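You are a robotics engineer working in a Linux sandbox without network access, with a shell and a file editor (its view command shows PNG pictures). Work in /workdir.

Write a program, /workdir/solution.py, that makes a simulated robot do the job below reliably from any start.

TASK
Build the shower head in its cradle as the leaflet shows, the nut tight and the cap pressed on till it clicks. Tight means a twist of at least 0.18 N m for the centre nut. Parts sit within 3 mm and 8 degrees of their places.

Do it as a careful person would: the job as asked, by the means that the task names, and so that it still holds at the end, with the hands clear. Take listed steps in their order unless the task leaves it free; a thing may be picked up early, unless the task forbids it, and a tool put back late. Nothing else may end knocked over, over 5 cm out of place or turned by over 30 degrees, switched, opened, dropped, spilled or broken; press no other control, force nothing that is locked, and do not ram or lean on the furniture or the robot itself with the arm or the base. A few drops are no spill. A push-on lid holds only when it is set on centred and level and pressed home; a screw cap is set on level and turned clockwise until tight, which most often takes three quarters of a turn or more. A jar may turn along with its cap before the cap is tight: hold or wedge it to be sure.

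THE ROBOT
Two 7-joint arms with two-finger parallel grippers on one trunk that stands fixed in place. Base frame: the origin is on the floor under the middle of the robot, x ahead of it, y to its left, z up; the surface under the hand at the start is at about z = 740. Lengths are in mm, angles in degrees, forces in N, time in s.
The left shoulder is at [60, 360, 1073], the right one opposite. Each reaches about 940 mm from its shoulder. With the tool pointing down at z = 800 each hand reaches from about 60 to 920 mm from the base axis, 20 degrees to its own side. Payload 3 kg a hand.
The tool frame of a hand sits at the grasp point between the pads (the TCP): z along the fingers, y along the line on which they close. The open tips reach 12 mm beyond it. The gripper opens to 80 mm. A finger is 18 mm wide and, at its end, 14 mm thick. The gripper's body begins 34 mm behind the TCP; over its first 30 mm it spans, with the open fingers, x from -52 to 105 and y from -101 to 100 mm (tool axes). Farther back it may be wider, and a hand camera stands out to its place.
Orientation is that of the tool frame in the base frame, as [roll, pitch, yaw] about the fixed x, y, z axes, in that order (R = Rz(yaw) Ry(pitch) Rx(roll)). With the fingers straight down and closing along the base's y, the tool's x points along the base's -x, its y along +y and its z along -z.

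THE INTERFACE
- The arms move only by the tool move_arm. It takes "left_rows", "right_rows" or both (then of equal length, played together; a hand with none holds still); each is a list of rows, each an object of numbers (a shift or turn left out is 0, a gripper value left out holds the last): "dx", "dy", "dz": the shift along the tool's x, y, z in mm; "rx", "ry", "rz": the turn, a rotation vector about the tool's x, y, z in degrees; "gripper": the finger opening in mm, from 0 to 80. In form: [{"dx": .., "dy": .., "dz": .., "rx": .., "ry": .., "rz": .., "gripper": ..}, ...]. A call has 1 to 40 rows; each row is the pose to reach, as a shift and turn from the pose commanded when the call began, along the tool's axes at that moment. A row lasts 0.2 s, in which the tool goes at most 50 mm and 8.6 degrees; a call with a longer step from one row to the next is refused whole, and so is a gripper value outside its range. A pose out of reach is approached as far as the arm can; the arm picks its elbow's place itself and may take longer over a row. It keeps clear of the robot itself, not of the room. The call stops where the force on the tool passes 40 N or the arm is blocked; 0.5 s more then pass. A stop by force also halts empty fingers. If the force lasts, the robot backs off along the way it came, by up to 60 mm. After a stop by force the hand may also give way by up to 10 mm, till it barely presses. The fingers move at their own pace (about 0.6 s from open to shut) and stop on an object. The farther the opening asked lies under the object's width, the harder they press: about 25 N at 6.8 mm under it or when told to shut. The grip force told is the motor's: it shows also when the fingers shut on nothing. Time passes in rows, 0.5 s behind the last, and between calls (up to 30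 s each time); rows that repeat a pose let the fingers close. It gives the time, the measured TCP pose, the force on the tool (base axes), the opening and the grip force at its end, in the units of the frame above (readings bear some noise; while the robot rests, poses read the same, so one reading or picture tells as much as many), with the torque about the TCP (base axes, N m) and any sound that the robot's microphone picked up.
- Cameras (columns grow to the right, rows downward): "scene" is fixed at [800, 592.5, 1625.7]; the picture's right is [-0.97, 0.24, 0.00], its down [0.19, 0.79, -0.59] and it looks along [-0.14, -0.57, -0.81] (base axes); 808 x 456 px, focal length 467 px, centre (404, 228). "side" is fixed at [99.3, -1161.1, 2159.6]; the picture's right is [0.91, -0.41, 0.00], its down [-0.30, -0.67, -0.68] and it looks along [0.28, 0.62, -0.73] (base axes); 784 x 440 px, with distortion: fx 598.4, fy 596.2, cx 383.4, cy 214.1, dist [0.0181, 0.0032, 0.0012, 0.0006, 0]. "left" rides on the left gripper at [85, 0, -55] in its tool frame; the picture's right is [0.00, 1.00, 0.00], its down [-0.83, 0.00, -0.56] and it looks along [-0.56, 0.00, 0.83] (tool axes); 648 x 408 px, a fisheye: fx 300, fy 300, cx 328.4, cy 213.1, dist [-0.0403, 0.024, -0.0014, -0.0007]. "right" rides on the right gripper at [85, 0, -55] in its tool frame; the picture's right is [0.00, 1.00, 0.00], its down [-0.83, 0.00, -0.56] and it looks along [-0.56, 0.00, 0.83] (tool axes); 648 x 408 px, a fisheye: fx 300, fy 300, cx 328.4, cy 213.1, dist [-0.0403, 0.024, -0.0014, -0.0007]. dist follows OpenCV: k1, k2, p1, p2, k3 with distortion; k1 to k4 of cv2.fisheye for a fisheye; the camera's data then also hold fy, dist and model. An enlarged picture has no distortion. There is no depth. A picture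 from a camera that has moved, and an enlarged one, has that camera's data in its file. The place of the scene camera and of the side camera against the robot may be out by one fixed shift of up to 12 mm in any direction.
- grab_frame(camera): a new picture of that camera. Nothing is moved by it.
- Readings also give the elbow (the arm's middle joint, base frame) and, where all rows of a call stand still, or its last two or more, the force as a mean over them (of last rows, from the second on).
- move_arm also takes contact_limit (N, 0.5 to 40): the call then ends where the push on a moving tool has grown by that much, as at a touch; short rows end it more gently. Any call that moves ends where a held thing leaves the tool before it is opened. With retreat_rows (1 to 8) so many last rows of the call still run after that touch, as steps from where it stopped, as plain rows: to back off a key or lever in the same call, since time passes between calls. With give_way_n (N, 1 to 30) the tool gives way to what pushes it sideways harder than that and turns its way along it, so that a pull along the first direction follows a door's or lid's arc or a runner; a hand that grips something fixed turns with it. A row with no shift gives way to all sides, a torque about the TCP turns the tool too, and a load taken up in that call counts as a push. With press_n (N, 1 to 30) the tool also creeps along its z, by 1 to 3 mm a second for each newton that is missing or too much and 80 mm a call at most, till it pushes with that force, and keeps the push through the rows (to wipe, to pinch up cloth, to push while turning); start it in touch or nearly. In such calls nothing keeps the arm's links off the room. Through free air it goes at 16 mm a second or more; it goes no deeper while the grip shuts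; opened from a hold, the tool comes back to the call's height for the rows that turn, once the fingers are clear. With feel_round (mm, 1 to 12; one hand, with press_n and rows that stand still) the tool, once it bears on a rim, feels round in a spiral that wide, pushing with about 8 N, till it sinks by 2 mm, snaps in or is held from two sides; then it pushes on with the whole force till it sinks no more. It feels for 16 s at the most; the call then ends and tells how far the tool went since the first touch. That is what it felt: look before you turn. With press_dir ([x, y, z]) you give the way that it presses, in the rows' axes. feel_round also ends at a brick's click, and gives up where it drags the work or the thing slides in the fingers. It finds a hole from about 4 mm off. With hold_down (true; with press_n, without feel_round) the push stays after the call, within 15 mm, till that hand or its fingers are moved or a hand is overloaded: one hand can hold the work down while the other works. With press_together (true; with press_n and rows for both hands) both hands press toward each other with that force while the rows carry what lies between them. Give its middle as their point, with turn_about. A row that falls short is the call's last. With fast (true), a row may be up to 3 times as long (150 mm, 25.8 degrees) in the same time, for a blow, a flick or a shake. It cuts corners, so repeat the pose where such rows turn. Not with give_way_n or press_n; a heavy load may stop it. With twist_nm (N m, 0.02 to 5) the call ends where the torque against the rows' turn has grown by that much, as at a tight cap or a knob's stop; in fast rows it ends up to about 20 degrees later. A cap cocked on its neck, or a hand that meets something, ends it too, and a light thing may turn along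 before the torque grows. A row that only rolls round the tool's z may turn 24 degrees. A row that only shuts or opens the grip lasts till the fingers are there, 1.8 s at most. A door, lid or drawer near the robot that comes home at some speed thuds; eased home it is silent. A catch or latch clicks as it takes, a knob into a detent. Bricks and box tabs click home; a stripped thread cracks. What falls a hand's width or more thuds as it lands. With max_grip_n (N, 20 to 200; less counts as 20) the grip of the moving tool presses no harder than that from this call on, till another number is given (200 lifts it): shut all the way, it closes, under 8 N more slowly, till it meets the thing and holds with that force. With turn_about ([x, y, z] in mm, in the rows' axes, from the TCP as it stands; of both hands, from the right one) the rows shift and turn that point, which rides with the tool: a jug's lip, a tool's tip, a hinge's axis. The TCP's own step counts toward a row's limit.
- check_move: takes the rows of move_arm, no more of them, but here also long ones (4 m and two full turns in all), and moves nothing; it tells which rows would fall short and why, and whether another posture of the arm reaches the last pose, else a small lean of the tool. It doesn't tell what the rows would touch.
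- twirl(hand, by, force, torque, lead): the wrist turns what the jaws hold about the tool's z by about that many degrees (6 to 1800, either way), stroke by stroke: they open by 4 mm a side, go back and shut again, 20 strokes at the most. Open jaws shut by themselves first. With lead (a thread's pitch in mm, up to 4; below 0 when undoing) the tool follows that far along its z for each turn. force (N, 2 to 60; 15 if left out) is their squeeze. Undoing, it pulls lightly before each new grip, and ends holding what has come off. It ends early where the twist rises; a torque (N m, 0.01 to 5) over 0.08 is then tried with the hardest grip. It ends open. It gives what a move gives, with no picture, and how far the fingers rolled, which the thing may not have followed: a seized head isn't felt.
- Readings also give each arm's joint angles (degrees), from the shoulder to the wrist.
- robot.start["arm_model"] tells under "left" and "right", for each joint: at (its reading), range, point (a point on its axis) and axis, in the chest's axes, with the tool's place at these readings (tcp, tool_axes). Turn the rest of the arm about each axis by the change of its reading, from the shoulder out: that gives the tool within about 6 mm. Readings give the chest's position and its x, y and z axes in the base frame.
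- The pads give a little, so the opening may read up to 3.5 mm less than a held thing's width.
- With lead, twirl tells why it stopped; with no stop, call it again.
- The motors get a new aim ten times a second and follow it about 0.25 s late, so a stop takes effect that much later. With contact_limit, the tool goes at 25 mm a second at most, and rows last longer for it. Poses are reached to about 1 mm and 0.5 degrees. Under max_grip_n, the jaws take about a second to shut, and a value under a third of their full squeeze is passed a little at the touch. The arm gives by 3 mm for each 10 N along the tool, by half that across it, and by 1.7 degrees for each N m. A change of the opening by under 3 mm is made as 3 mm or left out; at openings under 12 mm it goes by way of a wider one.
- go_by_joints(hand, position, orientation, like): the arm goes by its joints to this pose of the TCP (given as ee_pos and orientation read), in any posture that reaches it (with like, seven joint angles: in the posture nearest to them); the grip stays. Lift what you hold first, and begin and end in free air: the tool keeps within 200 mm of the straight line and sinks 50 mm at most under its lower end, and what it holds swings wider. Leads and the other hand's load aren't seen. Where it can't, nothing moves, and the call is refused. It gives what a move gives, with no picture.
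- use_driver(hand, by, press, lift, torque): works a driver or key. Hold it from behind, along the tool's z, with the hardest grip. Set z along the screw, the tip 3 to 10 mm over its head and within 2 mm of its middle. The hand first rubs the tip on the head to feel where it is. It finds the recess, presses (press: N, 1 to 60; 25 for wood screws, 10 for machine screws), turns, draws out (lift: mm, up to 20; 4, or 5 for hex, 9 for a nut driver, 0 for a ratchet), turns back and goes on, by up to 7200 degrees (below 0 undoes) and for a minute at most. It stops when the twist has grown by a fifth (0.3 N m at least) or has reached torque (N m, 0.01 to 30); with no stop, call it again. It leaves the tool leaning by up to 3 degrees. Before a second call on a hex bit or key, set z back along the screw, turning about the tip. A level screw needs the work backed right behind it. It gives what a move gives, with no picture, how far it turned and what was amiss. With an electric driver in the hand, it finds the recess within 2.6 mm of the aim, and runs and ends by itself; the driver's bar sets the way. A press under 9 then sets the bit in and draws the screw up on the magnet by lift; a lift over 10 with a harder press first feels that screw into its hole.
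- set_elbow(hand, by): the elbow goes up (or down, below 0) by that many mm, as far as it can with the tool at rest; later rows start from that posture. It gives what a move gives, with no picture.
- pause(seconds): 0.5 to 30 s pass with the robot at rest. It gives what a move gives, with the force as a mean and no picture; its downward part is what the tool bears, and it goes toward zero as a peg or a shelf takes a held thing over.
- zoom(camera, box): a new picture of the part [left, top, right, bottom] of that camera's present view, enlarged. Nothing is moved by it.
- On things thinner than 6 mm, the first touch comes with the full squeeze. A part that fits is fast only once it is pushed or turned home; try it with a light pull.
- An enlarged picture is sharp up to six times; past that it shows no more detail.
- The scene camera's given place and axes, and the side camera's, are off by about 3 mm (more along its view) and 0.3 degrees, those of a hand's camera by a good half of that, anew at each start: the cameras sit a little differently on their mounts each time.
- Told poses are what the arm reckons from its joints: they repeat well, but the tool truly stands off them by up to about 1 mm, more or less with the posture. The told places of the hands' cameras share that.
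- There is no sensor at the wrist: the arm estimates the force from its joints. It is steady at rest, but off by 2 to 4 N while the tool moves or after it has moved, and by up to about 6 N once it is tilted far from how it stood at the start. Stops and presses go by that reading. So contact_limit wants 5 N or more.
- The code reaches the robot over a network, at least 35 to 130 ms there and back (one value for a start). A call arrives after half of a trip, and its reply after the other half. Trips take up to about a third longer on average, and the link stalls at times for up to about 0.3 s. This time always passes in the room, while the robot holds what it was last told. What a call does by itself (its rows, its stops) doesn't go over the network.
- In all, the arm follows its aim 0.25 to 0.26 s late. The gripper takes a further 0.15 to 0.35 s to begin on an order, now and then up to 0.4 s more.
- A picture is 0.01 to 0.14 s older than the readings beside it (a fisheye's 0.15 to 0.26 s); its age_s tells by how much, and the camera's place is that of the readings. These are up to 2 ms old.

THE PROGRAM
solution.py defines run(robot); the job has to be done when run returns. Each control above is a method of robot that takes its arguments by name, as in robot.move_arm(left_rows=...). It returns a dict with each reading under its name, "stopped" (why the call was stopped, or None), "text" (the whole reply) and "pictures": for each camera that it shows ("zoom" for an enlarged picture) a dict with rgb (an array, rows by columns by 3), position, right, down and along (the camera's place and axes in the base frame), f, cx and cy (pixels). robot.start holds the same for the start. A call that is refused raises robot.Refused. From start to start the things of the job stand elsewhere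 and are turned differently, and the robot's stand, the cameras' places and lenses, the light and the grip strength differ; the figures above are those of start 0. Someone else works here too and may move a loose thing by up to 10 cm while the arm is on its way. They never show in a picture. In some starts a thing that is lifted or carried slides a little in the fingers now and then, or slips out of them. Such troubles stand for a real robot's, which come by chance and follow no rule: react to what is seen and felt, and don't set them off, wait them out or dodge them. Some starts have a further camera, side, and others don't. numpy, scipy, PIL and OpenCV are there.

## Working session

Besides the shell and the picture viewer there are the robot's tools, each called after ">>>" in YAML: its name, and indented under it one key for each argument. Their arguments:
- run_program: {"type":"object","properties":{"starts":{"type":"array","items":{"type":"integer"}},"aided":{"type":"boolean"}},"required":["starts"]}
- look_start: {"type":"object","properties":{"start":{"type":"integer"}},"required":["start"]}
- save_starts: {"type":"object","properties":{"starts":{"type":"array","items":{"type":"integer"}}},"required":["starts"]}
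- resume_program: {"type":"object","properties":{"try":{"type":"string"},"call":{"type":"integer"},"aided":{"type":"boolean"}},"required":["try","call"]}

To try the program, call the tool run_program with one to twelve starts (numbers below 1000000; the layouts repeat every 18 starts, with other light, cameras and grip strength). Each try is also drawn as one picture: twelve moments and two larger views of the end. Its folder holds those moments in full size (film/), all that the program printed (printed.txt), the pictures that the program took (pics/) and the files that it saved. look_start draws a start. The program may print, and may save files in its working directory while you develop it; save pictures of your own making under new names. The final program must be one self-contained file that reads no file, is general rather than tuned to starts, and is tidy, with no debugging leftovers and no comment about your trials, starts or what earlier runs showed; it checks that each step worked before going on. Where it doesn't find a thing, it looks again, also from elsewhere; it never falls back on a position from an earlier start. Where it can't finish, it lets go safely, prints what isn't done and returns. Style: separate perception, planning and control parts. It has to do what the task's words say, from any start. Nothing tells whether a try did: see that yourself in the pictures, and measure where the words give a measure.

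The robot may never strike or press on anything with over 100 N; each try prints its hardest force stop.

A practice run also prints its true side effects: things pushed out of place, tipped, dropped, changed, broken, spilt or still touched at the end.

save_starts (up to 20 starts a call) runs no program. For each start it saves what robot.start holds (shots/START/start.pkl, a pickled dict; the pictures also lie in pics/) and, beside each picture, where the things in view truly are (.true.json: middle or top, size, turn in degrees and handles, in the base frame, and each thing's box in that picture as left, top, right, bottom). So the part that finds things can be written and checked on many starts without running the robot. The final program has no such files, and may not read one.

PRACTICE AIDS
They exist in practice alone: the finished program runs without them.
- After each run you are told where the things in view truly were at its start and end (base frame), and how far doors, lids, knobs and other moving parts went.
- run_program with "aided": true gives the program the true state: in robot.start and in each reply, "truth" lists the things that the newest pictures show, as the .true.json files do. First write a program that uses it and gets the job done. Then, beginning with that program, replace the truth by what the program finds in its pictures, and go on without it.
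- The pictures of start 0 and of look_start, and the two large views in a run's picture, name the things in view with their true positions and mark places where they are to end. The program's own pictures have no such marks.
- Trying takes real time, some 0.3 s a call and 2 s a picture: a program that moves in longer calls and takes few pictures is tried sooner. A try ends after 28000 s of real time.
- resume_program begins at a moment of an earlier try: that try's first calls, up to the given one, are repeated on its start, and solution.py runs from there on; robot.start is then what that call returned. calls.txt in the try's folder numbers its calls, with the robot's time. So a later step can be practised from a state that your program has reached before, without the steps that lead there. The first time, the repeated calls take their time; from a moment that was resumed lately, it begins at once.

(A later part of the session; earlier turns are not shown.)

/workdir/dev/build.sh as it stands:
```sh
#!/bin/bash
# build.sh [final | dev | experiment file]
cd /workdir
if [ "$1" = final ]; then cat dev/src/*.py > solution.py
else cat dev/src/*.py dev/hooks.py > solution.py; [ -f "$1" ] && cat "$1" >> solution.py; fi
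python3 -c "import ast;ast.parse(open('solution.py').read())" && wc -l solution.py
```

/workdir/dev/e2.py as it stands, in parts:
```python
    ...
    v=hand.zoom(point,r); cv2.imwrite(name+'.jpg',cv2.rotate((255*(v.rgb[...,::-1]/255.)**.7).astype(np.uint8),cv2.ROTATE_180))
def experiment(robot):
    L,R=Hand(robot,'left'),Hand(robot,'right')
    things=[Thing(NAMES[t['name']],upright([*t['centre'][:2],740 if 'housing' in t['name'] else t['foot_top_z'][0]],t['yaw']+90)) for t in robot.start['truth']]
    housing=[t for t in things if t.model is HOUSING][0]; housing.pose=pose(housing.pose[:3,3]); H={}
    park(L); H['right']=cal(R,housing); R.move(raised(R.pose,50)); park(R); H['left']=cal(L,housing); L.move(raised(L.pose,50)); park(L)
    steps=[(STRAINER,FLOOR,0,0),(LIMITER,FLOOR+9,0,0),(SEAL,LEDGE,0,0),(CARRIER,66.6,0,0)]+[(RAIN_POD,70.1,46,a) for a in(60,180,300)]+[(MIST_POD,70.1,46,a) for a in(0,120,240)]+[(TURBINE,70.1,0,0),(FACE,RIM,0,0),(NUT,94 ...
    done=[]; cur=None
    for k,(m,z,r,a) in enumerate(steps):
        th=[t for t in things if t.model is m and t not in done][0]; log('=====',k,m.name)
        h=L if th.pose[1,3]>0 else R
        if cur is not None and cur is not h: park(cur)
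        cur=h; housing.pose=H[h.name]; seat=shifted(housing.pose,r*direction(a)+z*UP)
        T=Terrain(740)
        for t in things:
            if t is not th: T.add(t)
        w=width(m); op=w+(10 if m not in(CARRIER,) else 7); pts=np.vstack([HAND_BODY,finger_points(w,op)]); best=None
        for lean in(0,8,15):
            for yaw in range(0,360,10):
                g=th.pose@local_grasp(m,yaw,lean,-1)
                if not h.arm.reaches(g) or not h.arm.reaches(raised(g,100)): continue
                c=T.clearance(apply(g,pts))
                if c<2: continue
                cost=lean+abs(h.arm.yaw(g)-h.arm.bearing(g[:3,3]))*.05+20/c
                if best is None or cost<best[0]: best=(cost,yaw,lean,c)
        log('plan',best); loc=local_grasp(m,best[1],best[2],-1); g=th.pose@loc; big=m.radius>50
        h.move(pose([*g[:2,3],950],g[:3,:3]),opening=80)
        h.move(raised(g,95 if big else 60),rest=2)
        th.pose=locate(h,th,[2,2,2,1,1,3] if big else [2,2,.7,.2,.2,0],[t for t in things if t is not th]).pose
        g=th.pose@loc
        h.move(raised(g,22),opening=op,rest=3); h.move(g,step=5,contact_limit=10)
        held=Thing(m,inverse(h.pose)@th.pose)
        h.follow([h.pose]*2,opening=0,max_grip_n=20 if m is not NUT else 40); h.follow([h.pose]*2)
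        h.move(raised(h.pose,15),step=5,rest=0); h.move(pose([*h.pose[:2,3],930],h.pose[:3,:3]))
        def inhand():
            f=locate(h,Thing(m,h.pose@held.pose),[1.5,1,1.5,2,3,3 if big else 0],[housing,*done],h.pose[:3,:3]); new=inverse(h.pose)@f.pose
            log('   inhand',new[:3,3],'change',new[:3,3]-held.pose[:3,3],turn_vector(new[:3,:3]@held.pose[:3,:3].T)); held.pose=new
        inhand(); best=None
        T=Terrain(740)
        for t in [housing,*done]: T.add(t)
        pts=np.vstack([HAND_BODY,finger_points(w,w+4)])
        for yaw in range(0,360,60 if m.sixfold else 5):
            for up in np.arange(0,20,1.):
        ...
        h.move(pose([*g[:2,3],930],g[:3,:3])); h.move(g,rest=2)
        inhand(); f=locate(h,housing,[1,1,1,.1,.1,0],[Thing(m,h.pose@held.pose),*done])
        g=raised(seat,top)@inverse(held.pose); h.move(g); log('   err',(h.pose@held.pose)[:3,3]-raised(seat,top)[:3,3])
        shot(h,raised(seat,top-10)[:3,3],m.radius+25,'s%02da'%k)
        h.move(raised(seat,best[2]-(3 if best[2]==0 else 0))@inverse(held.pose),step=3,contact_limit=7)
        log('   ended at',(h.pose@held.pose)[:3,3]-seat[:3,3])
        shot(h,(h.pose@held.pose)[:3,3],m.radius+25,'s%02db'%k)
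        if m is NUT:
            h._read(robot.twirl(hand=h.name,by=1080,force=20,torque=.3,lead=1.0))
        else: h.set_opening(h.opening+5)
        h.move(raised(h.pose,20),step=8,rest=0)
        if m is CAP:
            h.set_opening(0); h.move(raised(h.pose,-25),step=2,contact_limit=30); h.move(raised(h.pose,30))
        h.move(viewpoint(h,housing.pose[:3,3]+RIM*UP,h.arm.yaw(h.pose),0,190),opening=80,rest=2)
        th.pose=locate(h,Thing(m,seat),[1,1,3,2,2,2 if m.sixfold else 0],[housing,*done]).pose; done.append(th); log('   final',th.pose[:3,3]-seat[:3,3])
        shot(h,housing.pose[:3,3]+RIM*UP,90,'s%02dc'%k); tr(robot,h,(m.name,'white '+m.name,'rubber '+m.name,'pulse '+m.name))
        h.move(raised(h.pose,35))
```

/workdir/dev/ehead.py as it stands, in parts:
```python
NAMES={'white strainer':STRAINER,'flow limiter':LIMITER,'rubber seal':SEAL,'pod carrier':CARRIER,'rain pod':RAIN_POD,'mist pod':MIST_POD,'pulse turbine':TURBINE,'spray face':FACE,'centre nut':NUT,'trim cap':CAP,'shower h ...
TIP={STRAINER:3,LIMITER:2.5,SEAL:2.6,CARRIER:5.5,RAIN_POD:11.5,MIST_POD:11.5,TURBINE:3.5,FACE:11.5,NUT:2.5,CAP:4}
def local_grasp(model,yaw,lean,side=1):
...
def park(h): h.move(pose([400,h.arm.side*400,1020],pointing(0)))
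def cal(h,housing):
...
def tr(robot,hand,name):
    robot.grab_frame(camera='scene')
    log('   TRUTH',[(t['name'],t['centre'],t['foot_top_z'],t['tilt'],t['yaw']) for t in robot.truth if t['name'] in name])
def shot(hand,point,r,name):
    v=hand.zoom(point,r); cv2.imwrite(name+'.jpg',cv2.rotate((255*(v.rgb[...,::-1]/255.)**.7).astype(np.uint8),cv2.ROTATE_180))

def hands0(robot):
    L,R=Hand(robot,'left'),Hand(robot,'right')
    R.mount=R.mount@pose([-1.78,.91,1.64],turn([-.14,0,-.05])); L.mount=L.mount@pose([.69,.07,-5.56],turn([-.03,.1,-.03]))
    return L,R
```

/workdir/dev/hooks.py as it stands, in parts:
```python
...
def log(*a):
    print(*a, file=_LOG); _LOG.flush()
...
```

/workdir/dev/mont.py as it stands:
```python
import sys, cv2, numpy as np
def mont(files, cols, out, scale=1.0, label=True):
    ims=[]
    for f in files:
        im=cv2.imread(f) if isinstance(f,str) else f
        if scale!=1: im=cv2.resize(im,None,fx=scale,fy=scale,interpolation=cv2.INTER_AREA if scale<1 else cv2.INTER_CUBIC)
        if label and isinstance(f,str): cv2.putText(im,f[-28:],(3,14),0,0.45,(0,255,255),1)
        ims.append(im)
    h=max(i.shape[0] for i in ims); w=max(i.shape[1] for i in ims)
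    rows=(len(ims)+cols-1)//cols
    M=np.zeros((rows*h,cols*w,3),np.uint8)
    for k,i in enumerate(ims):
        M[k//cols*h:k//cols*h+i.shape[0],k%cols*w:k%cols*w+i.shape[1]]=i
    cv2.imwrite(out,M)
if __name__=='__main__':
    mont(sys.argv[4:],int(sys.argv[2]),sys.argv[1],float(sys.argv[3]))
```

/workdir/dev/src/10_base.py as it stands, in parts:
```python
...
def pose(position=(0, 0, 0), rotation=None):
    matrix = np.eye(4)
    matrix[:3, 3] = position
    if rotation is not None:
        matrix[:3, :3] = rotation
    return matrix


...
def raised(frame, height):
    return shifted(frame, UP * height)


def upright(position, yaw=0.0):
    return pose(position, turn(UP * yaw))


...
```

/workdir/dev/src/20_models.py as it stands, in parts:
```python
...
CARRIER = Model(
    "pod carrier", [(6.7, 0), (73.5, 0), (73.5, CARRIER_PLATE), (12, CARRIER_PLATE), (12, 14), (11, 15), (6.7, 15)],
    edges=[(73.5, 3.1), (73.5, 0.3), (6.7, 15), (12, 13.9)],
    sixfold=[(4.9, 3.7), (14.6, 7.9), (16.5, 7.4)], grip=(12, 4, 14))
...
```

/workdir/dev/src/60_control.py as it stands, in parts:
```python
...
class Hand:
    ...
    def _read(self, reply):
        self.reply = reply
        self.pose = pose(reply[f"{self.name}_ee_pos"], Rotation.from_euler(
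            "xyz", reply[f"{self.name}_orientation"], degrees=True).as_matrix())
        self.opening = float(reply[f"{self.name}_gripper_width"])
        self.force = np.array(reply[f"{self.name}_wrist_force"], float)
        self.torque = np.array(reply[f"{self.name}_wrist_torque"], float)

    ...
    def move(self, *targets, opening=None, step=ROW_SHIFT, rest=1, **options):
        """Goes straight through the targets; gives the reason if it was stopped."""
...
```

View /workdir/view/a.png

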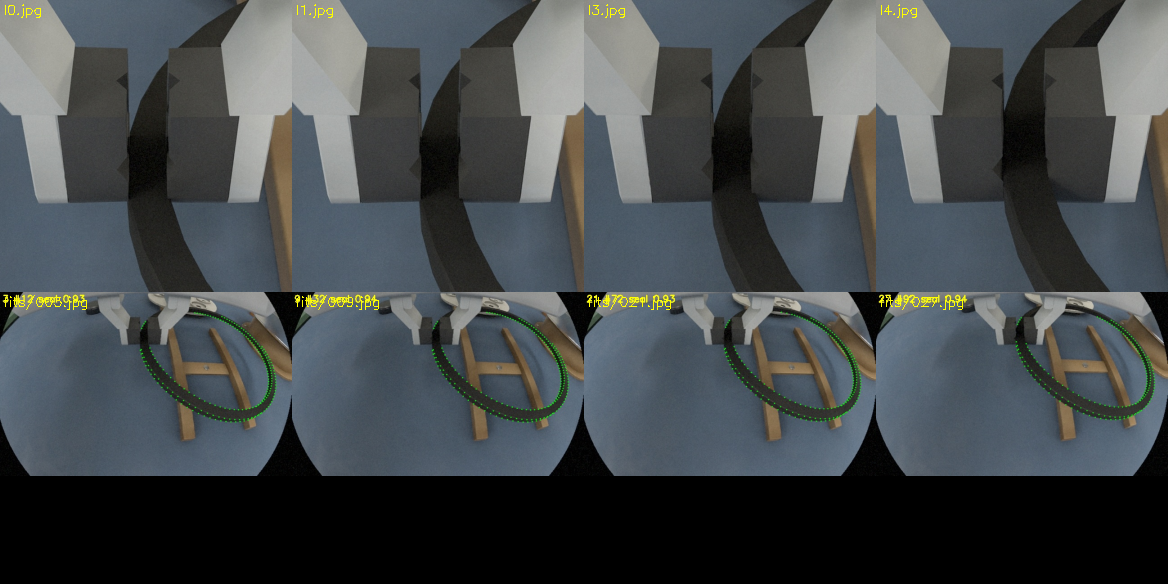

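```bash
cd /workdir; python3 - <<'E'
s=open('dev/e2.py').read()
body='def experiment'+s.split('def experiment')[1]
body=body.replace("park(L); H['right']=cal(R,housing); R.move(raised(R.pose,50)); park(R); H['left']=cal(L,housing); L.move(raised(L.pose,50)); park(L)","L,R=hands0(robot); H=dict(right=pose([650.3,-1.3,739.7]),left=pose([649.6,-.7,740.])); park(L); park(R)")
body=body.replace("for lean in(0,8,15):","for lean in(0,8,15,22,-8,-15,-22,-30):").replace("cost=lean+abs","cost=abs(lean)+abs")
body=body.replace("for k,(m,z,r,a) in enumerate(steps):\n","k=-1\n    while len(done)<len(steps) and k<18:\n        k+=1; m,z,r,a=steps[len(done)]\n")
body=body.replace("h.move(raised(h.pose,15),step=5,rest=0); h.move(pose([*h.pose[:2,3],930],h.pose[:3,:3]))","h.move(raised(h.pose,15),step=5,rest=0); h.move(pose([*h.pose[:2,3],930],h.pose[:3,:3]))\n        if h.opening<2: log('LOST'); tr(robot,h,('rubber seal',)); t=[t for t in robot.truth if NAMES.get(t['name']) is m][0]; th.pose=upright([*t['centre'][:2],t['foot_top_z'][0]]); continue")
body=body.replace("[1.5,1,1.5,2,3,3 if big else 0]","[1.5,1,1.5,.7,1.5,2 if big else 0]")
body=body.replace("h._read(robot.twirl(hand=h.name,by=1080,force=20,torque=.3,lead=1.0))","h._read(robot.twirl(hand=h.name,by=720,force=20,torque=.25,lead=1.0)); shot(h,(h.pose@held.pose)[:3,3],m.radius+25,'s%02dt'%k);  tr(robot,h,('centre nut',))")
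head=open('dev/ehead.py').read().replace('SEAL:2.6,CARRIER:5.5','SEAL:1.5,CARRIER:9.2')
open('dev/e2.py','w').write(head+body)
E
dev/build.sh dev/e2.py
```

```text
778 solution.py
```

>>> run_program:
  starts: [0]
  aided: true

```text
start 0: the program ran to its end; ended at 456 s after 361 calls; force stops 0; side effects: none; picture: runs/011_start0/film.png
truly, at the start (base frame, mm): white strainer middle [442.0, -160.0, 744.0], turned -35.0 degrees; flow limiter middle [535.0, -279.0, 744.0], turned 124.0 degrees; rubber seal middle [585.0, 195.0, 753.0], turned -90.0 degrees; pod carrier middle [769.0, 183.0, 757.0], turned 177.0 degrees; rain pod middle [633.0, -140.0, 750.0], turned -41.0 degrees; mist pod middle [695.0, -151.0, 750.0], turned 25.0 degrees; rain pod middle [529.0, -50.0, 750.0], turned -95.0 degrees; mist pod middle [799.0, -56.0, 750.0], turned -168.0 degrees; rain pod middle [534.0, -179.0, 750.0], turned -86.0 degrees; mist pod middle [854.0, -237.0, 750.0], turned -92.0 degrees; pulse turbine middle [500.0, -365.0, 745.0], turned -149.0 degrees; spray face middle [710.0, -369.0, 750.0], turned 166.0 degrees; centre nut middle [481.0, 69.0, 746.0], turned -39.0 degrees; trim cap middle [734.0, 359.0, 748.0], turned -24.0 degrees; shower housing middle [650.0, 0.0, 796.0], turned -90.0 degrees
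truly, at the end (base frame, mm): white strainer middle [650.0, 0.0, 793.0], turned -46.0 degrees; flow limiter middle [650.0, 1.0, 802.0], turned 139.0 degrees; rubber seal middle [651.0, 0.0, 804.0], turned -105.0 degrees; pod carrier middle [650.0, 0.0, 814.0], turned 149.0 degrees; rain pod middle [673.0, 39.0, 821.0], turned -46.0 degrees; mist pod middle [696.0, 0.0, 821.0], turned -22.0 degrees; rain pod middle [604.0, 1.0, 821.0], turned -87.0 degrees; mist pod middle [627.0, 41.0, 821.0], turned 85.0 degrees; rain pod middle [672.0, -40.0, 821.0], turned -86.0 degrees; mist pod middle [626.0, -39.0, 821.0], turned -71.0 degrees; pulse turbine middle [649.0, -1.0, 816.0], turned -31.0 degrees; spray face middle [651.0, 1.0, 825.0], turned -151.0 degrees; centre nut middle [651.0, 0.0, 847.0], turned -29.0 degrees; trim cap middle [651.0, 0.0, 849.0], turned -51.0 degrees; shower housing middle [651.0, 0.0, 796.0], turned -91.0 degrees; leaflet middle [1000.0, 8.0, 873.0], turned -89.0 degrees
```

```bash
cd /workdir; d=$(ls -d runs/* | tail -1); grep -E "=====|LOST|inhand|ended|final|stopped|place|plan|twirl|Error|sound|heard" $d/log.txt | sed 's/np.float64//g; s/the force on the tool changed by as much as was asked; the commanded pose now.*/TOUCH/' | cut -c1-400
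```

```text
===== 0 strainer
plan ((1.7981244000275904), 330, 0, array(12.))
   inhand [-0.09 -0.01 15.04] change [-0.09 -0.01  0.03] [-0.05 -0.35 -0.  ]
place ((9.521665593595628), 60, (9.0), array(2.))
   inhand [-0.21 -0.01 15.36] change [-0.11  0.01  0.32] [-0.02 -0.04 -0.  ]
   ended at [ 0.35 -0.24  8.64]
   final [-0.36 -0.21 -0.23]
===== 1 flow limiter
plan ((1.8832853426337135), 160, 0, array(12.))
   inhand [ 0.36 -0.02 13.62] change [ 0.19 -0.02 -0.2 ] [-0.1  -0.42  0.  ]
place ((2.02372059762802), 230, (1.0), array(1.))
   inhand [ 0.28 -0.03 13.72] change [-0.08 -0.02  0.1 ] [ 0.02 -0.04  0.  ]
   ended at [-0.33 -0.06  1.18]
   final [-0.56 -0.11  0.5 ]
===== 2 seal
plan ((1.9025585981981932), 340, 0, array(12.))
   inhand [ 1.21 69.08 13.65] change [ 1.35 -0.24  0.55] [ 0.05  0.05 -0.  ]
place ((14.04393061579306), 345, (13.0), array(1.))
   inhand [ 1.26 69.21 13.86] change [0.05 0.13 0.2 ] [ 0.06 -0.11 -0.  ]
   ended at [ 0.07  0.17 12.79]
   final [0.34 0.02 0.12]
===== 3 pod carrier
plan ((1.718003387985227), 80, 0, array(12.))
   inhand [-0.05 -0.3  21.86] change [ 0.06 -1.02  0.03] [-0.04  0.11 -0.06]
place ((0.42088238973179054), 240, (0.0), array(4.))
   inhand [-0.04 -0.32 21.85] change [ 0.01 -0.02 -0.01] [ 0.01  0.   -0.  ]
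#95 t=114.2 L  n=18 g= {'contact_limit': 7} -> [650.4, -0.4, 829.1] [-179.9, 0.4, 140.0] F[0.8, -0.3, 3.8] T[0.09, -0.13, 0.19] w=22.9 gf=18.5 stopped in row 18 (left hand): TOUCH
   ended at [ 0.72 -0.09  0.65]
   final [1.06 0.11 0.79]
===== 4 rain pod
plan ((4.257211307826606), 0, 0, array(7.))
   inhand [-0.33 -0.01 24.24] change [-0.87 -0.59  0.63] [ 0.18 -0.42 -0.  ]
place ((0.12300427166848142), 35, (0.0), array(12.))
   inhand [-0.35  0.04 24.24] change [-0.02  0.05 -0.  ] [-0.08 -0.03 -0.  ]
#121 t=144.6 R  n=12 g= {'contact_limit': 7} -> [674.0, 38.5, 837.5] [179.9, -0.3, -144.9] F[-1.4, -0.2, -1.5] T[-0.09, -0.4, -0.05] w=22.6 gf=19.5 stopped in row 12 (right hand): TOUCH
   ended at [0.83 0.16 3.46]
   final [-0.25 -0.34 -0.04]
===== 5 rain pod
plan ((11.28103225075563), 30, 8, array(7.))
   inhand [ 1.   -0.17 25.01] change [-1.18 -0.14  0.73] [ 0.21 -0.51 -0.  ]
place ((0.1186307622138175), 5, (0.0), array(12.))
   inhand [ 0.91  0.14 25.12] change [-0.08  0.32  0.11] [-0.69  0.06  0.  ]
#146 t=170.2 R  n=12 g= {'contact_limit': 7} -> [602.7, -1.9, 835.2] [-179.5, 7.3, -145.1] F[-0.3, -0.2, -0.2] T[-0.24, -0.24, 0.07] w=22.3 gf=19.3 stopped in row 12 (right hand): TOUCH
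   ended at [0.32 0.64 0.37]
   final [-1.14  0.48  1.1 ]
===== 6 rain pod
plan ((1.8220086231627641), 20, 0, array(12.))
   inhand [-0.77  0.16 23.66] change [-0.69  0.08  0.3 ] [-0.36 -0.42 -0.  ]
place ((0.2974206287110974), 5, (0.0), array(4.))
   inhand [-0.87  0.16 23.78] change [-0.1   0.    0.11] [-0.05 -0.03  0.  ]
#171 t=197.1 R  n=12 g= {'contact_limit': 7} -> [672.9, -40.8, 833.6] [-179.5, -0.2, -154.6] F[-0.6, 0.2, 0.4] T[-0.07, -0.23, 0.23] w=22.6 gf=19.3 stopped in row 12 (right hand): TOUCH
   ended at [0.33 0.63 0.02]
   final [-0.6  -0.14  0.34]
===== 7 mist pod
plan ((4.506033510030966), 320, 0, array(12.))
   inhand [-1.2  -0.01 24.01] change [-0.94 -0.05  0.5 ] [-0.15 -0.54 -0.  ]
place ((0.26382556855341704), 70, (0.0), array(4.))
   inhand [-1.24  0.01 24.12] change [-0.04  0.02  0.11] [-0.1   0.11 -0.  ]
   ended at [ 0.65  0.38 -0.02]
   final [-1.11  0.29 -2.82]
===== 8 mist pod
plan ((15.645357995837058), 220, -8, array(12.))
   inhand [-2.97  0.08 25.18] change [-0.66  0.22  0.41] [-0.08 -0.89 -0.  ]
place ((0.25234717987383815), 175, (0.0), array(4.))
   inhand [-3.08  0.02 25.26] change [-0.11 -0.06  0.08] [-0.    0.05  0.  ]
#221 t=255.1 R  n=12 g= {'contact_limit': 7} -> [627.9, 39.7, 835.5] [-179.9, -8.6, -144.7] F[0.9, 0.2, -0.4] T[-0.4, -0.31, 0.12] w=22.0 gf=19.3 stopped in row 12 (right hand): TOUCH
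   ended at [0.02 0.73 0.26]
   final [-0.56  0.64  0.75]
===== 9 mist pod
plan ((9.706714367489118), 10, 8, array(12.))
   inhand [ 0.81  0.1  26.38] change [-1.26  0.46  1.13] [-0.15 -0.12  0.  ]
place ((0.15406958263392376), 20, (0.0), array(7.))
   inhand [ 0.79  0.06 26.38] change [-0.02 -0.04  0.  ] [ 0.1  -0.06 -0.  ]
   ended at [0.03 0.22 0.07]
   final [-1.52 -0.13  0.68]
===== 10 turbine
plan ((1.7498782357315856), 60, 0, array(12.))
   inhand [ 0.79 -0.02 15.57] change [ 0.24  0.18 -0.07] [-0.05 -0.2  -0.  ]
place ((11.770933674908202), 60, (9.0), array(1.))
   inhand [ 0.77 -0.04 15.62] change [-0.02 -0.02  0.05] [0.03 0.1  0.  ]
#271 t=313.1 R  n=12 g= {'contact_limit': 7} -> [650.1, 0.6, 838.1] [-179.8, -0.3, -59.9] F[-1.1, 0.1, -0.2] T[-0.16, -0.4, 0.06] w=46.8 gf=19.6 stopped in row 12 (right hand): TOUCH
   ended at [ 0.31  1.21 12.69]
   final [-0.89 -1.57  1.48]
===== 11 spray face
plan ((1.8265560709717603), 100, 0, array(12.))
   inhand [ 0.35 -0.2  23.66] change [ 0.33  0.58 -0.26] [ 0.1  -0.02  0.11]
place ((6.17988217229263), 300, (5.0), array(1.))
   inhand [ 0.02 -0.21 23.83] change [-0.33 -0.01  0.17] [-0.08 -0.06 -0.06]
   ended at [0.45 0.06 4.47]
   final [-0.08  0.26  0.61]
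===== 12 centre nut
plan ((1.883254360279865), 270, 0, array(12.))
   inhand [ 0.62 -0.17 14.11] change [ 0.61 -0.23  0.22] [-0.07  0.03 -0.  ]
place ((0.17179208058123613), 60, (0.0), array(7.))
   inhand [ 0.54 -0.17 14.17] change [-0.08  0.    0.06] [ 0.01 -0.07  0.  ]
#322 t=372.0 L  n=8 g= {'contact_limit': 7} -> [650.7, -1.1, 858.4] [-179.9, -0.2, 150.0] F[0.6, 0.1, 2.2] T[-0.07, -0.15, 0.12] w=29.1 gf=25.0 stopped in row 5 (left hand): TOUCH
   ended at [ 0.49 -0.28  9.43]
#324 t=414.6 L twirl n= g= {'by': 720, 'force': 20, 'torque': 0.25, 'lead': 1.0} -> [649.4, -0.0, 856.3] [179.9, 0.1, -30.1] F[2.9, 0.5, 2.4] T[-0.09, 0.14, -0.05] w=45.3 gf=0.1 fingers rolled: 720.0 | strokes: 5
   final [0.81 0.17 6.34]
===== 13 trim cap
plan ((1.8619905054045942), 290, 0, array(12.))
   inhand [ 0.91 -0.14 15.44] change [ 0.88  0.51 -0.67] [-0.34  0.48 -0.  ]
place ((0.5329144422864364), 40, (0.0), array(2.))
   inhand [ 0.9  -0.14 15.45] change [-0.01  0.    0.02] [-0.05 -0.01  0.  ]
#350 t=444.1 L  n=8 g= {'contact_limit': 7} -> [650.3, -1.0, 858.4] [-179.7, 0.3, 150.0] F[1.4, 0.9, 2.9] T[-0.05, 0.12, 0.0] w=36.9 gf=19.8 stopped in row 6 (left hand): TOUCH
   ended at [-0.12 -0.08  7.94]
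#355 t=452.6 L  n=14 g= {'contact_limit': 30} -> [650.8, -0.5, 869.4] [-179.3, 0.3, 150.0] F[0.9, 1.3, 4.9] T[-0.22, 0.14, 0.26] w=0.0 gf=19.7 heard: snap | stopped in row 13 (left hand): TOUCH
   final [-0.47  1.18  7.06]
```

```bash
cd /workdir; d=runs/011_start0; sed -n '/===== 12/,$p' $d/log.txt | grep -E "^#|TRUTH" | cut -c1-260; grep TRUTH $d/log.txt | sed -n '1,4p;11,12p' | cut -c1-200; cd $d; python3 ../../dev/mont.py ../../view/a.png 4 0.5 s02b.jpg s10a.jpg s10b.jpg s10c.jpg s11b.jpg s11c.jpg s12b.jpg s12t.jpg s13a.jpg s13b.jpg s13c.jpg
```

```text
#305 t=352.3 R  n=12 g=  -> [400.6, -399.3, 1022.0] [-180.0, 0.1, 180.0] F[-0.9, -1.3, -1.9] T[-0.11, -0.24, -0.1] w=80.0 gf=0.0 
#306 t=354.9 L  n=9 g=80.0  -> [480.1, 67.9, 950.1] [180.0, -0.2, 140.9] F[1.2, 1.2, 2.1] T[-0.12, 0.24, 0.13] w=80.0 gf=0.1 
#307 t=356.7 L  n=6 g=  -> [482.1, 69.7, 814.0] [179.9, 0.0, 141.0] F[0.9, -0.5, 1.0] T[0.01, -0.03, 0.03] w=80.0 gf=0.0 
#309 t=358.4 L  n=4 g=40.0  -> [480.4, 68.8, 776.7] [179.8, 0.1, 141.1] F[2.4, 0.1, 3.1] T[-0.09, 0.11, 0.19] w=40.0 gf=0.0 
#310 t=360.2 L  n=6 g= {'contact_limit': 10} -> [480.5, 68.6, 753.9] [-179.8, -0.1, 141.0] F[0.9, 0.0, 1.7] T[0.01, 0.04, 0.22] w=40.0 gf=0.1 
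#311 t=361.6 L  n=2 g=0.0 {'max_grip_n': 40} -> [480.3, 68.6, 754.8] [-179.8, -0.1, 141.0] F[0.5, -1.1, 2.2] T[0.16, -0.1, 0.22] w=29.1 gf=25.0 
#312 t=362.5 L  n=2 g=  -> [480.3, 68.6, 754.8] [-179.8, -0.1, 141.0] F[0.6, -1.0, 2.2] T[0.16, -0.11, 0.22] w=29.1 gf=24.6 
#313 t=363.7 L  n=3 g=  -> [480.1, 68.3, 769.3] [-179.8, -0.1, 141.0] F[1.5, -0.3, -1.0] T[0.02, 0.01, 0.1] w=29.1 gf=25.3 
#314 t=365.3 L  n=5 g=  -> [480.1, 68.5, 930.1] [-179.8, -0.1, 141.0] F[1.4, 0.4, 1.5] T[-0.17, 0.18, 0.04] w=29.1 gf=24.9 
#316 t=367.5 L  n=6 g=  -> [650.0, -1.4, 930.1] [-179.7, 0.2, 149.9] F[-0.3, 1.9, -0.4] T[-0.25, -0.05, 0.12] w=29.1 gf=25.0 
#317 t=368.9 L  n=4 g=  -> [650.0, -0.4, 865.7] [-179.5, -0.2, 149.9] F[1.8, 1.1, 1.1] T[-0.13, 0.06, 0.02] w=29.1 gf=24.5 
#320 t=370.4 L  n=2 g=  -> [650.4, -0.8, 866.1] [180.0, -0.3, 149.9] F[1.7, 0.3, 1.9] T[-0.06, -0.03, 0.1] w=29.1 gf=25.3 
#322 t=372.0 L  n=8 g= {'contact_limit': 7} -> [650.7, -1.1, 858.4] [-179.9, -0.2, 150.0] F[0.6, 0.1, 2.2] T[-0.07, -0.15, 0.12] w=29.1 gf=25.0 stopped in row 5 (left hand): the force on the tool changed by as much as was asked; the commanded pose now lies on 
#324 t=414.6 L twirl n= g= {'by': 720, 'force': 20, 'torque': 0.25, 'lead': 1.0} -> [649.4, -0.0, 856.3] [179.9, 0.1, -30.1] F[2.9, 0.5, 2.4] T[-0.09, 0.14, -0.05] w=45.3 gf=0.1 fingers rolled: 720.0 | strokes: 5
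   TRUTH [('centre nut', [651.0, 0.0, 847.0], [841.0, 853.0], 0, -28.0)]
#327 t=416.0 L  n=3 g=  -> [649.2, 0.5, 876.2] [179.9, 0.1, -30.0] F[1.7, 1.3, 0.2] T[-0.12, 0.28, 0.12] w=45.3 gf=0.1 
#328 t=417.2 L  n=3 g=80.0  -> [665.6, -9.3, 912.8] [179.9, 0.1, -30.0] F[0.8, 1.2, -0.5] T[-0.27, -0.16, 0.08] w=80.0 gf=0.0 
   TRUTH [('centre nut', [651.0, 0.0, 847.0], [841.0, 853.0], 0, -28.0)]
#332 t=418.7 L  n=2 g=  -> [665.2, -9.6, 948.7] [179.9, 0.0, -30.1] F[1.1, 1.6, 0.2] T[-0.06, 0.08, 0.09] w=80.0 gf=0.1 
#333 t=423.5 L  n=20 g=80.0  -> [715.8, 264.0, 948.7] [-180.0, 0.3, 122.6] F[0.7, -1.7, 0.8] T[0.14, -0.19, 0.11] w=80.0 gf=0.2 
#334 t=425.7 L  n=8 g=80.0  -> [734.0, 358.2, 950.2] [179.6, 0.1, 176.2] F[0.8, 0.6, 1.1] T[-0.02, -0.08, 0.21] w=80.0 gf=0.0 
#335 t=427.3 L  n=5 g=  -> [733.6, 358.8, 816.4] [-179.9, -0.1, 175.6] F[2.1, -1.1, 0.9] T[0.09, 0.18, 0.14] w=80.0 gf=0.1 
#337 t=429.0 L  n=4 g=48.0  -> [733.9, 357.8, 777.6] [-179.9, -0.1, 176.1] F[2.1, 0.6, 2.0] T[0.13, 0.1, 0.16] w=48.0 gf=0.1 
#338 t=430.8 L  n=6 g= {'contact_limit': 10} -> [734.0, 358.8, 756.2] [-179.9, -0.2, 176.2] F[0.5, 1.5, 1.8] T[-0.29, -0.23, 0.12] w=48.0 gf=0.1 
#339 t=432.4 L  n=2 g=0.0 {'max_grip_n': 20} -> [734.0, 358.8, 756.3] [-179.9, -0.2, 176.2] F[1.0, 1.5, 1.3] T[-0.19, -0.17, 0.16] w=36.9 gf=19.7 
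#340 t=433.4 L  n=2 g=  -> [734.0, 358.8, 756.3] [-179.9, -0.2, 176.2] F[0.9, 1.5, 1.5] T[-0.18, -0.19, 0.16] w=36.9 gf=19.7 
#341 t=434.6 L  n=3 g=  -> [733.8, 358.9, 771.1] [-179.9, -0.2, 176.2] F[1.9, 1.0, -1.2] T[-0.15, 0.21, 0.01] w=36.9 gf=19.5 
#342 t=436.2 L  n=5 g=  -> [733.0, 358.3, 930.9] [-179.9, -0.2, 176.2] F[0.6, -0.4, 1.7] T[0.03, 0.12, 0.09] w=36.9 gf=19.9 
#344 t=439.3 L  n=10 g=  -> [650.0, -1.2, 928.4] [-179.6, 0.5, 150.0] F[3.0, 0.6, 0.6] T[-0.13, 0.24, 0.13] w=36.9 gf=19.4 
#345 t=440.7 L  n=4 g=  -> [650.5, -0.1, 867.1] [-179.7, 0.3, 150.5] F[2.6, 1.4, 2.4] T[-0.11, 0.13, 0.09] w=36.9 gf=20.1 
#348 t=442.1 L  n=2 g=  -> [650.4, -1.3, 866.8] [-179.7, 0.3, 150.0] F[2.2, 2.2, 2.8] T[-0.03, -0.02, 0.04] w=36.9 gf=19.0 
#350 t=444.1 L  n=8 g= {'contact_limit': 7} -> [650.3, -1.0, 858.4] [-179.7, 0.3, 150.0] F[1.4, 0.9, 2.9] T[-0.05, 0.12, 0.0] w=36.9 gf=19.8 stopped in row 6 (left hand): the force on the tool changed by as much as was asked; the commanded pose now lies on the
#352 t=445.8 L  n=4 g=41.9  -> [650.4, -0.8, 858.4] [-179.2, 0.4, 150.0] F[1.0, 0.5, 2.3] T[-0.16, 0.11, 0.18] w=41.9 gf=0.0 
#353 t=447.0 L  n=3 g=  -> [650.4, -0.9, 878.2] [-179.2, 0.4, 150.0] F[1.4, 1.9, 0.6] T[-0.2, 0.04, -0.06] w=41.9 gf=0.0 
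#354 t=449.4 L  n=4 g=0.0  -> [650.4, -0.8, 878.1] [-179.2, 0.4, 150.0] F[1.4, 1.7, 0.7] T[-0.2, 0.04, -0.07] w=0.0 gf=19.7 
#355 t=452.6 L  n=14 g= {'contact_limit': 30} -> [650.8, -0.5, 869.4] [-179.3, 0.3, 150.0] F[0.9, 1.3, 4.9] T[-0.22, 0.14, 0.26] w=0.0 gf=19.7 heard: snap | stopped in row 13 (left hand): the force on the tool changed by as much as was asked; the commanded pos
#356 t=453.6 L  n=2 g=  -> [650.6, -0.2, 898.5] [-179.2, 0.4, 150.0] F[1.6, -0.3, 1.2] T[0.03, 0.03, 0.02] w=0.0 gf=19.9 
#357 t=454.8 L  n=3 g=80.0  -> [633.9, 7.6, 912.2] [179.9, -0.4, 150.1] F[1.7, 0.3, 2.1] T[0.0, 0.12, 0.17] w=80.0 gf=0.1 
   TRUTH [('trim cap', [651.0, 0.0, 849.0], [841.0, 857.0], 0, -51.0)]
#361 t=456.3 L  n=2 g=  -> [634.3, 7.4, 947.8] [179.9, -0.3, 150.1] F[1.7, -0.8, 0.0] T[0.25, 0.06, 0.13] w=80.0 gf=0.1 
   TRUTH [('white strainer', [650.0, 0.0, 793.0], [789.0, 798.0], 0, -45.0)]
   TRUTH [('flow limiter', [650.0, 0.0, 802.0], [798.0, 806.0], 0, 139.0)]
   TRUTH [('rubber seal', [651.0, 0.0, 804.0], [801.0, 807.0], 0, -104.0)]
   TRUTH [('pod carrier', [651.0, 0.0, 814.0], [807.0, 822.0], 0, 150.0)]
   TRUTH [('pulse turbine', [649.0, -1.0, 816.0], [811.0, 820.0], 0, -29.0)]
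   TRUTH [('spray face', [650.0, 1.0, 825.0], [815.0, 835.0], 0, -150.0)]
```

View /workdir/view/a.png

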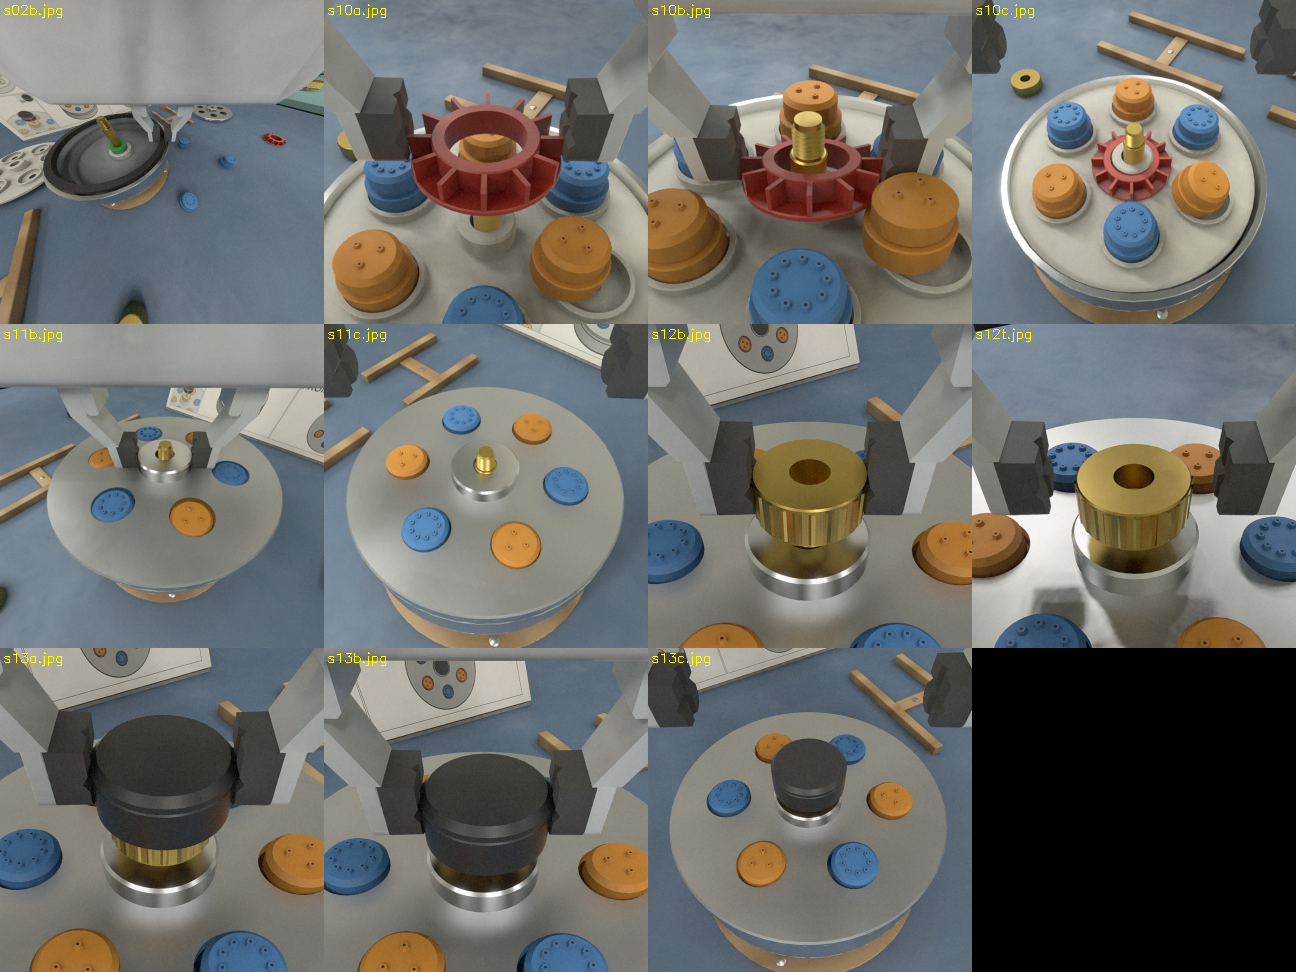

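```bash
cd /workdir; d=runs/011_start0; sed -n '/===== 7/,/===== 8/p' $d/log.txt | tail -13 | cut -c1-250;  sed -n '/===== 9/,/===== 10/p' $d/log.txt | tail -11 | grep '^#' | cut -c1-200; sed -n '/===== 4/,/===== 5/p' runs/008_start0/log.txt | tail -11 | grep '^#'| cut -c1-200; grep -m1 "#121" $d/log.txt | cut -c150-; cd $d; python3 ../../dev/mont.py ../../view/a.png 4 0.5 s07a.jpg s07b.jpg s07c.jpg ../008_start0/s07b.jpg
```

```text
   fit38 #193 housing [650.2   -1.15 739.68] tilt 0.0 yaw 0.0 sup 0.85 n 252 (moved [-0.1   0.15 -0.02])
#194 t=221.1 R  n=2 g=  -> [694.9, -2.2, 861.1] [-179.9, -0.6, -150.2] F[-1.8, 0.4, 0.3] T[-0.21, -0.49, 0.11] w=22.3 gf=19.3 
   err [-0.53 -0.43 -0.83]
#196 t=224.2 R  n=12 g= {'contact_limit': 7} -> [695.9, -1.5, 833.9] [-179.9, -0.1, -149.8] F[0.0, -2.0, 2.6] T[-0.11, -0.17, 0.07] w=22.3 gf=19.0 
   ended at [ 0.65  0.38 -0.02]
#198 t=226.2 R  n=4 g=27.3  -> [695.6, -1.6, 831.1] [-179.9, -0.1, -149.8] F[0.2, -0.4, 0.3] T[-0.19, -0.26, 0.05] w=27.6 gf=0.3 
#199 t=227.4 R  n=3 g=  -> [696.0, -1.5, 851.9] [-179.9, -0.1, -149.8] F[-0.3, 0.7, -0.9] T[-0.22, -0.41, -0.19] w=27.6 gf=0.8 
#200 t=229.0 R  n=5 g=80.0  -> [627.9, -12.3, 917.1] [-179.9, 0.1, -149.4] F[-0.9, 0.0, -0.9] T[-0.25, -0.35, -0.12] w=80.0 gf=0.1 
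   fit39 #201 mist pod [695.19  -1.01 806.98] tilt 3.2 yaw 70.0 sup 0.53 n 156 (moved [-1.11  0.29 -2.82])
   final [-1.11  0.29 -2.82]
   TRUTH [('mist pod', [686.0, -2.0, 825.0], [815.0, 835.0], 0, -25.0), ('mist pod', [799.0, -56.0, 750.0], [740.0, 760.0], 0, -168.0), ('mist pod', [854.0, -237.0, 750.0], [740.0, 760.0], 0, -92.0)]
#204 t=230.6 R  n=2 g=  -> [628.2, -12.0, 952.7] [180.0, 0.1, -149.4] F[-0.3, -1.4, -0.8] T[-0.04, -0.1, -0.26] w=80.0 gf=0.1 
===== 8 mist pod
#246 t=282.4 R  n=12 g= {'contact_limit': 7} -> [624.8, -42.4, 836.1] [-179.9, 8.1, -150.1] F[-0.7, -1.5, 3.6] T[0.22, -0.02, 0.08] w=22.3 gf=19.6 
#248 t=284.7 R  n=4 g=27.3  -> [624.7, -42.4, 836.2] [-179.8, 7.9, -150.1] F[0.0, -1.0, -1.6] T[0.19, -0.05, 0.07] w=27.3 gf=0.0 
#249 t=285.9 R  n=3 g=  -> [624.6, -43.4, 853.4] [-179.8, 7.9, -150.1] F[-1.2, -0.5, -1.4] T[-0.09, -0.16, -0.17] w=27.3 gf=0.0 
#250 t=287.3 R  n=4 g=80.0  -> [628.0, -11.0, 918.0] [-180.0, -0.2, -150.1] F[-0.4, 0.5, -2.3] T[-0.26, -0.41, -0.11] w=79.7 gf=0.1 
#254 t=289.0 R  n=2 g=  -> [628.4, -10.7, 953.3] [-180.0, -0.2, -150.1] F[-0.6, -0.3, -1.7] T[-0.26, -0.12, 0.01] w=79.7 gf=0.1 
#150 t=192.5 R  n=12 g= {'contact_limit': 7} -> [673.1, 38.3, 831.7] [-179.5, -0.2, -144.9] F[-1.4, 1.4, 0.3] T[-0.42, -0.34, 0.1] w=22.6 gf=19.9 
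#152 t=194.4 R  n=4 g=27.6  -> [672.6, 37.6, 830.6] [-179.5, -0.2, -144.9] F[-2.0, 0.7, -1.0] T[-0.36, -0.31, 0.1] w=27.9 gf=0.1 
#153 t=195.6 R  n=3 g=  -> [672.6, 38.0, 850.9] [-179.5, -0.2, -144.9] F[-0.4, 0.5, -2.2] T[-0.18, -0.22, 0.01] w=27.9 gf=0.4 
#154 t=197.2 R  n=5 g=80.0  -> [629.8, -14.1, 918.2] [179.8, -0.2, -144.8] F[-0.8, -0.7, -2.0] T[-0.11, -0.18, -0.19] w=80.0 gf=0.0 
#158 t=198.7 R  n=2 g=  -> [629.4, -13.7, 952.4] [179.8, -0.3, -144.8] F[-1.1, -0.7, -0.7] T[-0.14, -0.24, -0.15] w=80.0 gf=0.1 
topped in row 12 (right hand): the force on the tool changed by as much as was asked; the commanded pose now lies on the row's line, as far along as the tool got
```

View /workdir/view/a.png

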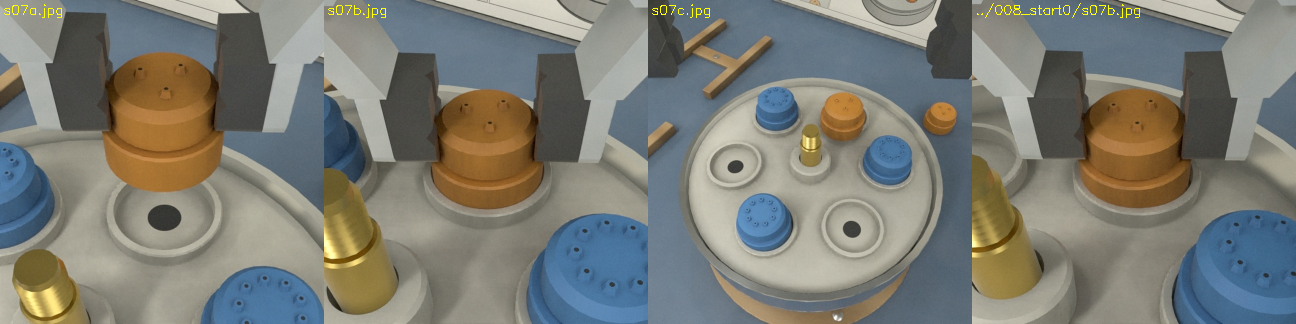

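```bash
cd /workdir
sed -n 320,326p runs/011_start0/calls.txt | cut -c1-150; cat > dev/e4.py <<'E'
def experiment(robot):
    log(robot.start.keys(), robot.start['text'])
    log(_os.path.exists('/workdir/dev/cal2.pkl'), _os.getcwd())
    for k in range(3):
        r=robot.twirl(hand='left',by=1080,force=20,torque=.25,lead=1.5); log(r['text']); log({k:v for k,v in r.items() if not k.startswith(('left','right','text','chest','truth'))})
        robot.grab_frame(camera='scene'); log([(t['name'],t['centre'],t['foot_top_z'],t['yaw']) for t in robot.truth if t['name'] in('centre nut','shower housing','spray face')])
        if 'fingers rolled: 1080' not in r['text']: break
    r=robot.move_arm(left_rows=[dict(gripper=0)]*3,max_grip_n=200)
    for k in range(12):
        r=robot.move_arm(left_rows=[dict(rz=2),dict(rz=2),dict(rz=2)])
        if k%3==2: robot.grab_frame(camera='scene'); log([(t['name'],t['centre'],t['foot_top_z'],t['yaw']) for t in robot.truth if t['name'] in('centre nut','shower housing','spray face')])
    for k in range(4):
        r=robot.move_arm(left_rows=[dict(rz=5),dict(rz=10),dict(rz=10)])
        robot.grab_frame(camera='scene'); log([(t['name'],t['centre'],t['foot_top_z'],t['yaw']) for t in robot.truth if t['name'] in('centre nut','shower housing','spray face')])
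E
dev/build.sh dev/e4.py
```

```text
320 370.4 s move_arm
321 370.5 s zoom
322 372.0 s move_arm
323 372.1 s zoom
324 414.6 s twirl
325 414.7 s zoom
326 414.8 s grab_frame
686 solution.py
```

>>> resume_program:
  try: "011_start0"
  call: 324
  aided: true

```text
start 0: the program ran to its end; ended at 498 s after 27 calls; force stops 0; side effects: hk centre nut is still touched; picture: runs/012_start0/film.png
truly, at the start (base frame, mm): white strainer middle [442.0, -160.0, 744.0], turned -35.0 degrees; flow limiter middle [535.0, -279.0, 744.0], turned 124.0 degrees; rubber seal middle [585.0, 195.0, 753.0], turned -90.0 degrees; pod carrier middle [769.0, 183.0, 757.0], turned 177.0 degrees; rain pod middle [633.0, -140.0, 750.0], turned -41.0 degrees; mist pod middle [695.0, -151.0, 750.0], turned 25.0 degrees; rain pod middle [529.0, -50.0, 750.0], turned -95.0 degrees; mist pod middle [799.0, -56.0, 750.0], turned -168.0 degrees; rain pod middle [534.0, -179.0, 750.0], turned -86.0 degrees; mist pod middle [854.0, -237.0, 750.0], turned -92.0 degrees; pulse turbine middle [500.0, -365.0, 745.0], turned -149.0 degrees; spray face middle [710.0, -369.0, 750.0], turned 166.0 degrees; centre nut middle [481.0, 69.0, 746.0], turned -39.0 degrees; trim cap middle [734.0, 359.0, 748.0], turned -24.0 degrees; shower housing middle [650.0, 0.0, 796.0], turned -90.0 degrees
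truly, at the end (base frame, mm): white strainer middle [650.0, 1.0, 793.0], turned -47.0 degrees; flow limiter middle [649.0, 1.0, 802.0], turned 137.0 degrees; rubber seal middle [650.0, 1.0, 804.0], turned -106.0 degrees; pod carrier middle [649.0, 1.0, 814.0], turned 148.0 degrees; rain pod middle [673.0, 39.0, 821.0], turned -48.0 degrees; mist pod middle [695.0, -1.0, 821.0], turned -23.0 degrees; rain pod middle [603.0, 3.0, 821.0], turned -88.0 degrees; mist pod middle [627.0, 42.0, 821.0], turned 84.0 degrees; rain pod middle [670.0, -40.0, 821.0], turned -87.0 degrees; mist pod middle [624.0, -38.0, 821.0], turned -72.0 degrees; pulse turbine middle [648.0, 0.0, 816.0], turned -32.0 degrees; spray face middle [650.0, 1.0, 825.0], turned -152.0 degrees; centre nut middle [650.0, 1.0, 843.0], turned 91.0 degrees; trim cap middle [734.0, 359.0, 748.0], turned -24.0 degrees; shower housing middle [650.0, 1.0, 796.0], turned -92.0 degrees; leaflet middle [1000.0, 8.0, 873.0], turned -89.0 degrees
```

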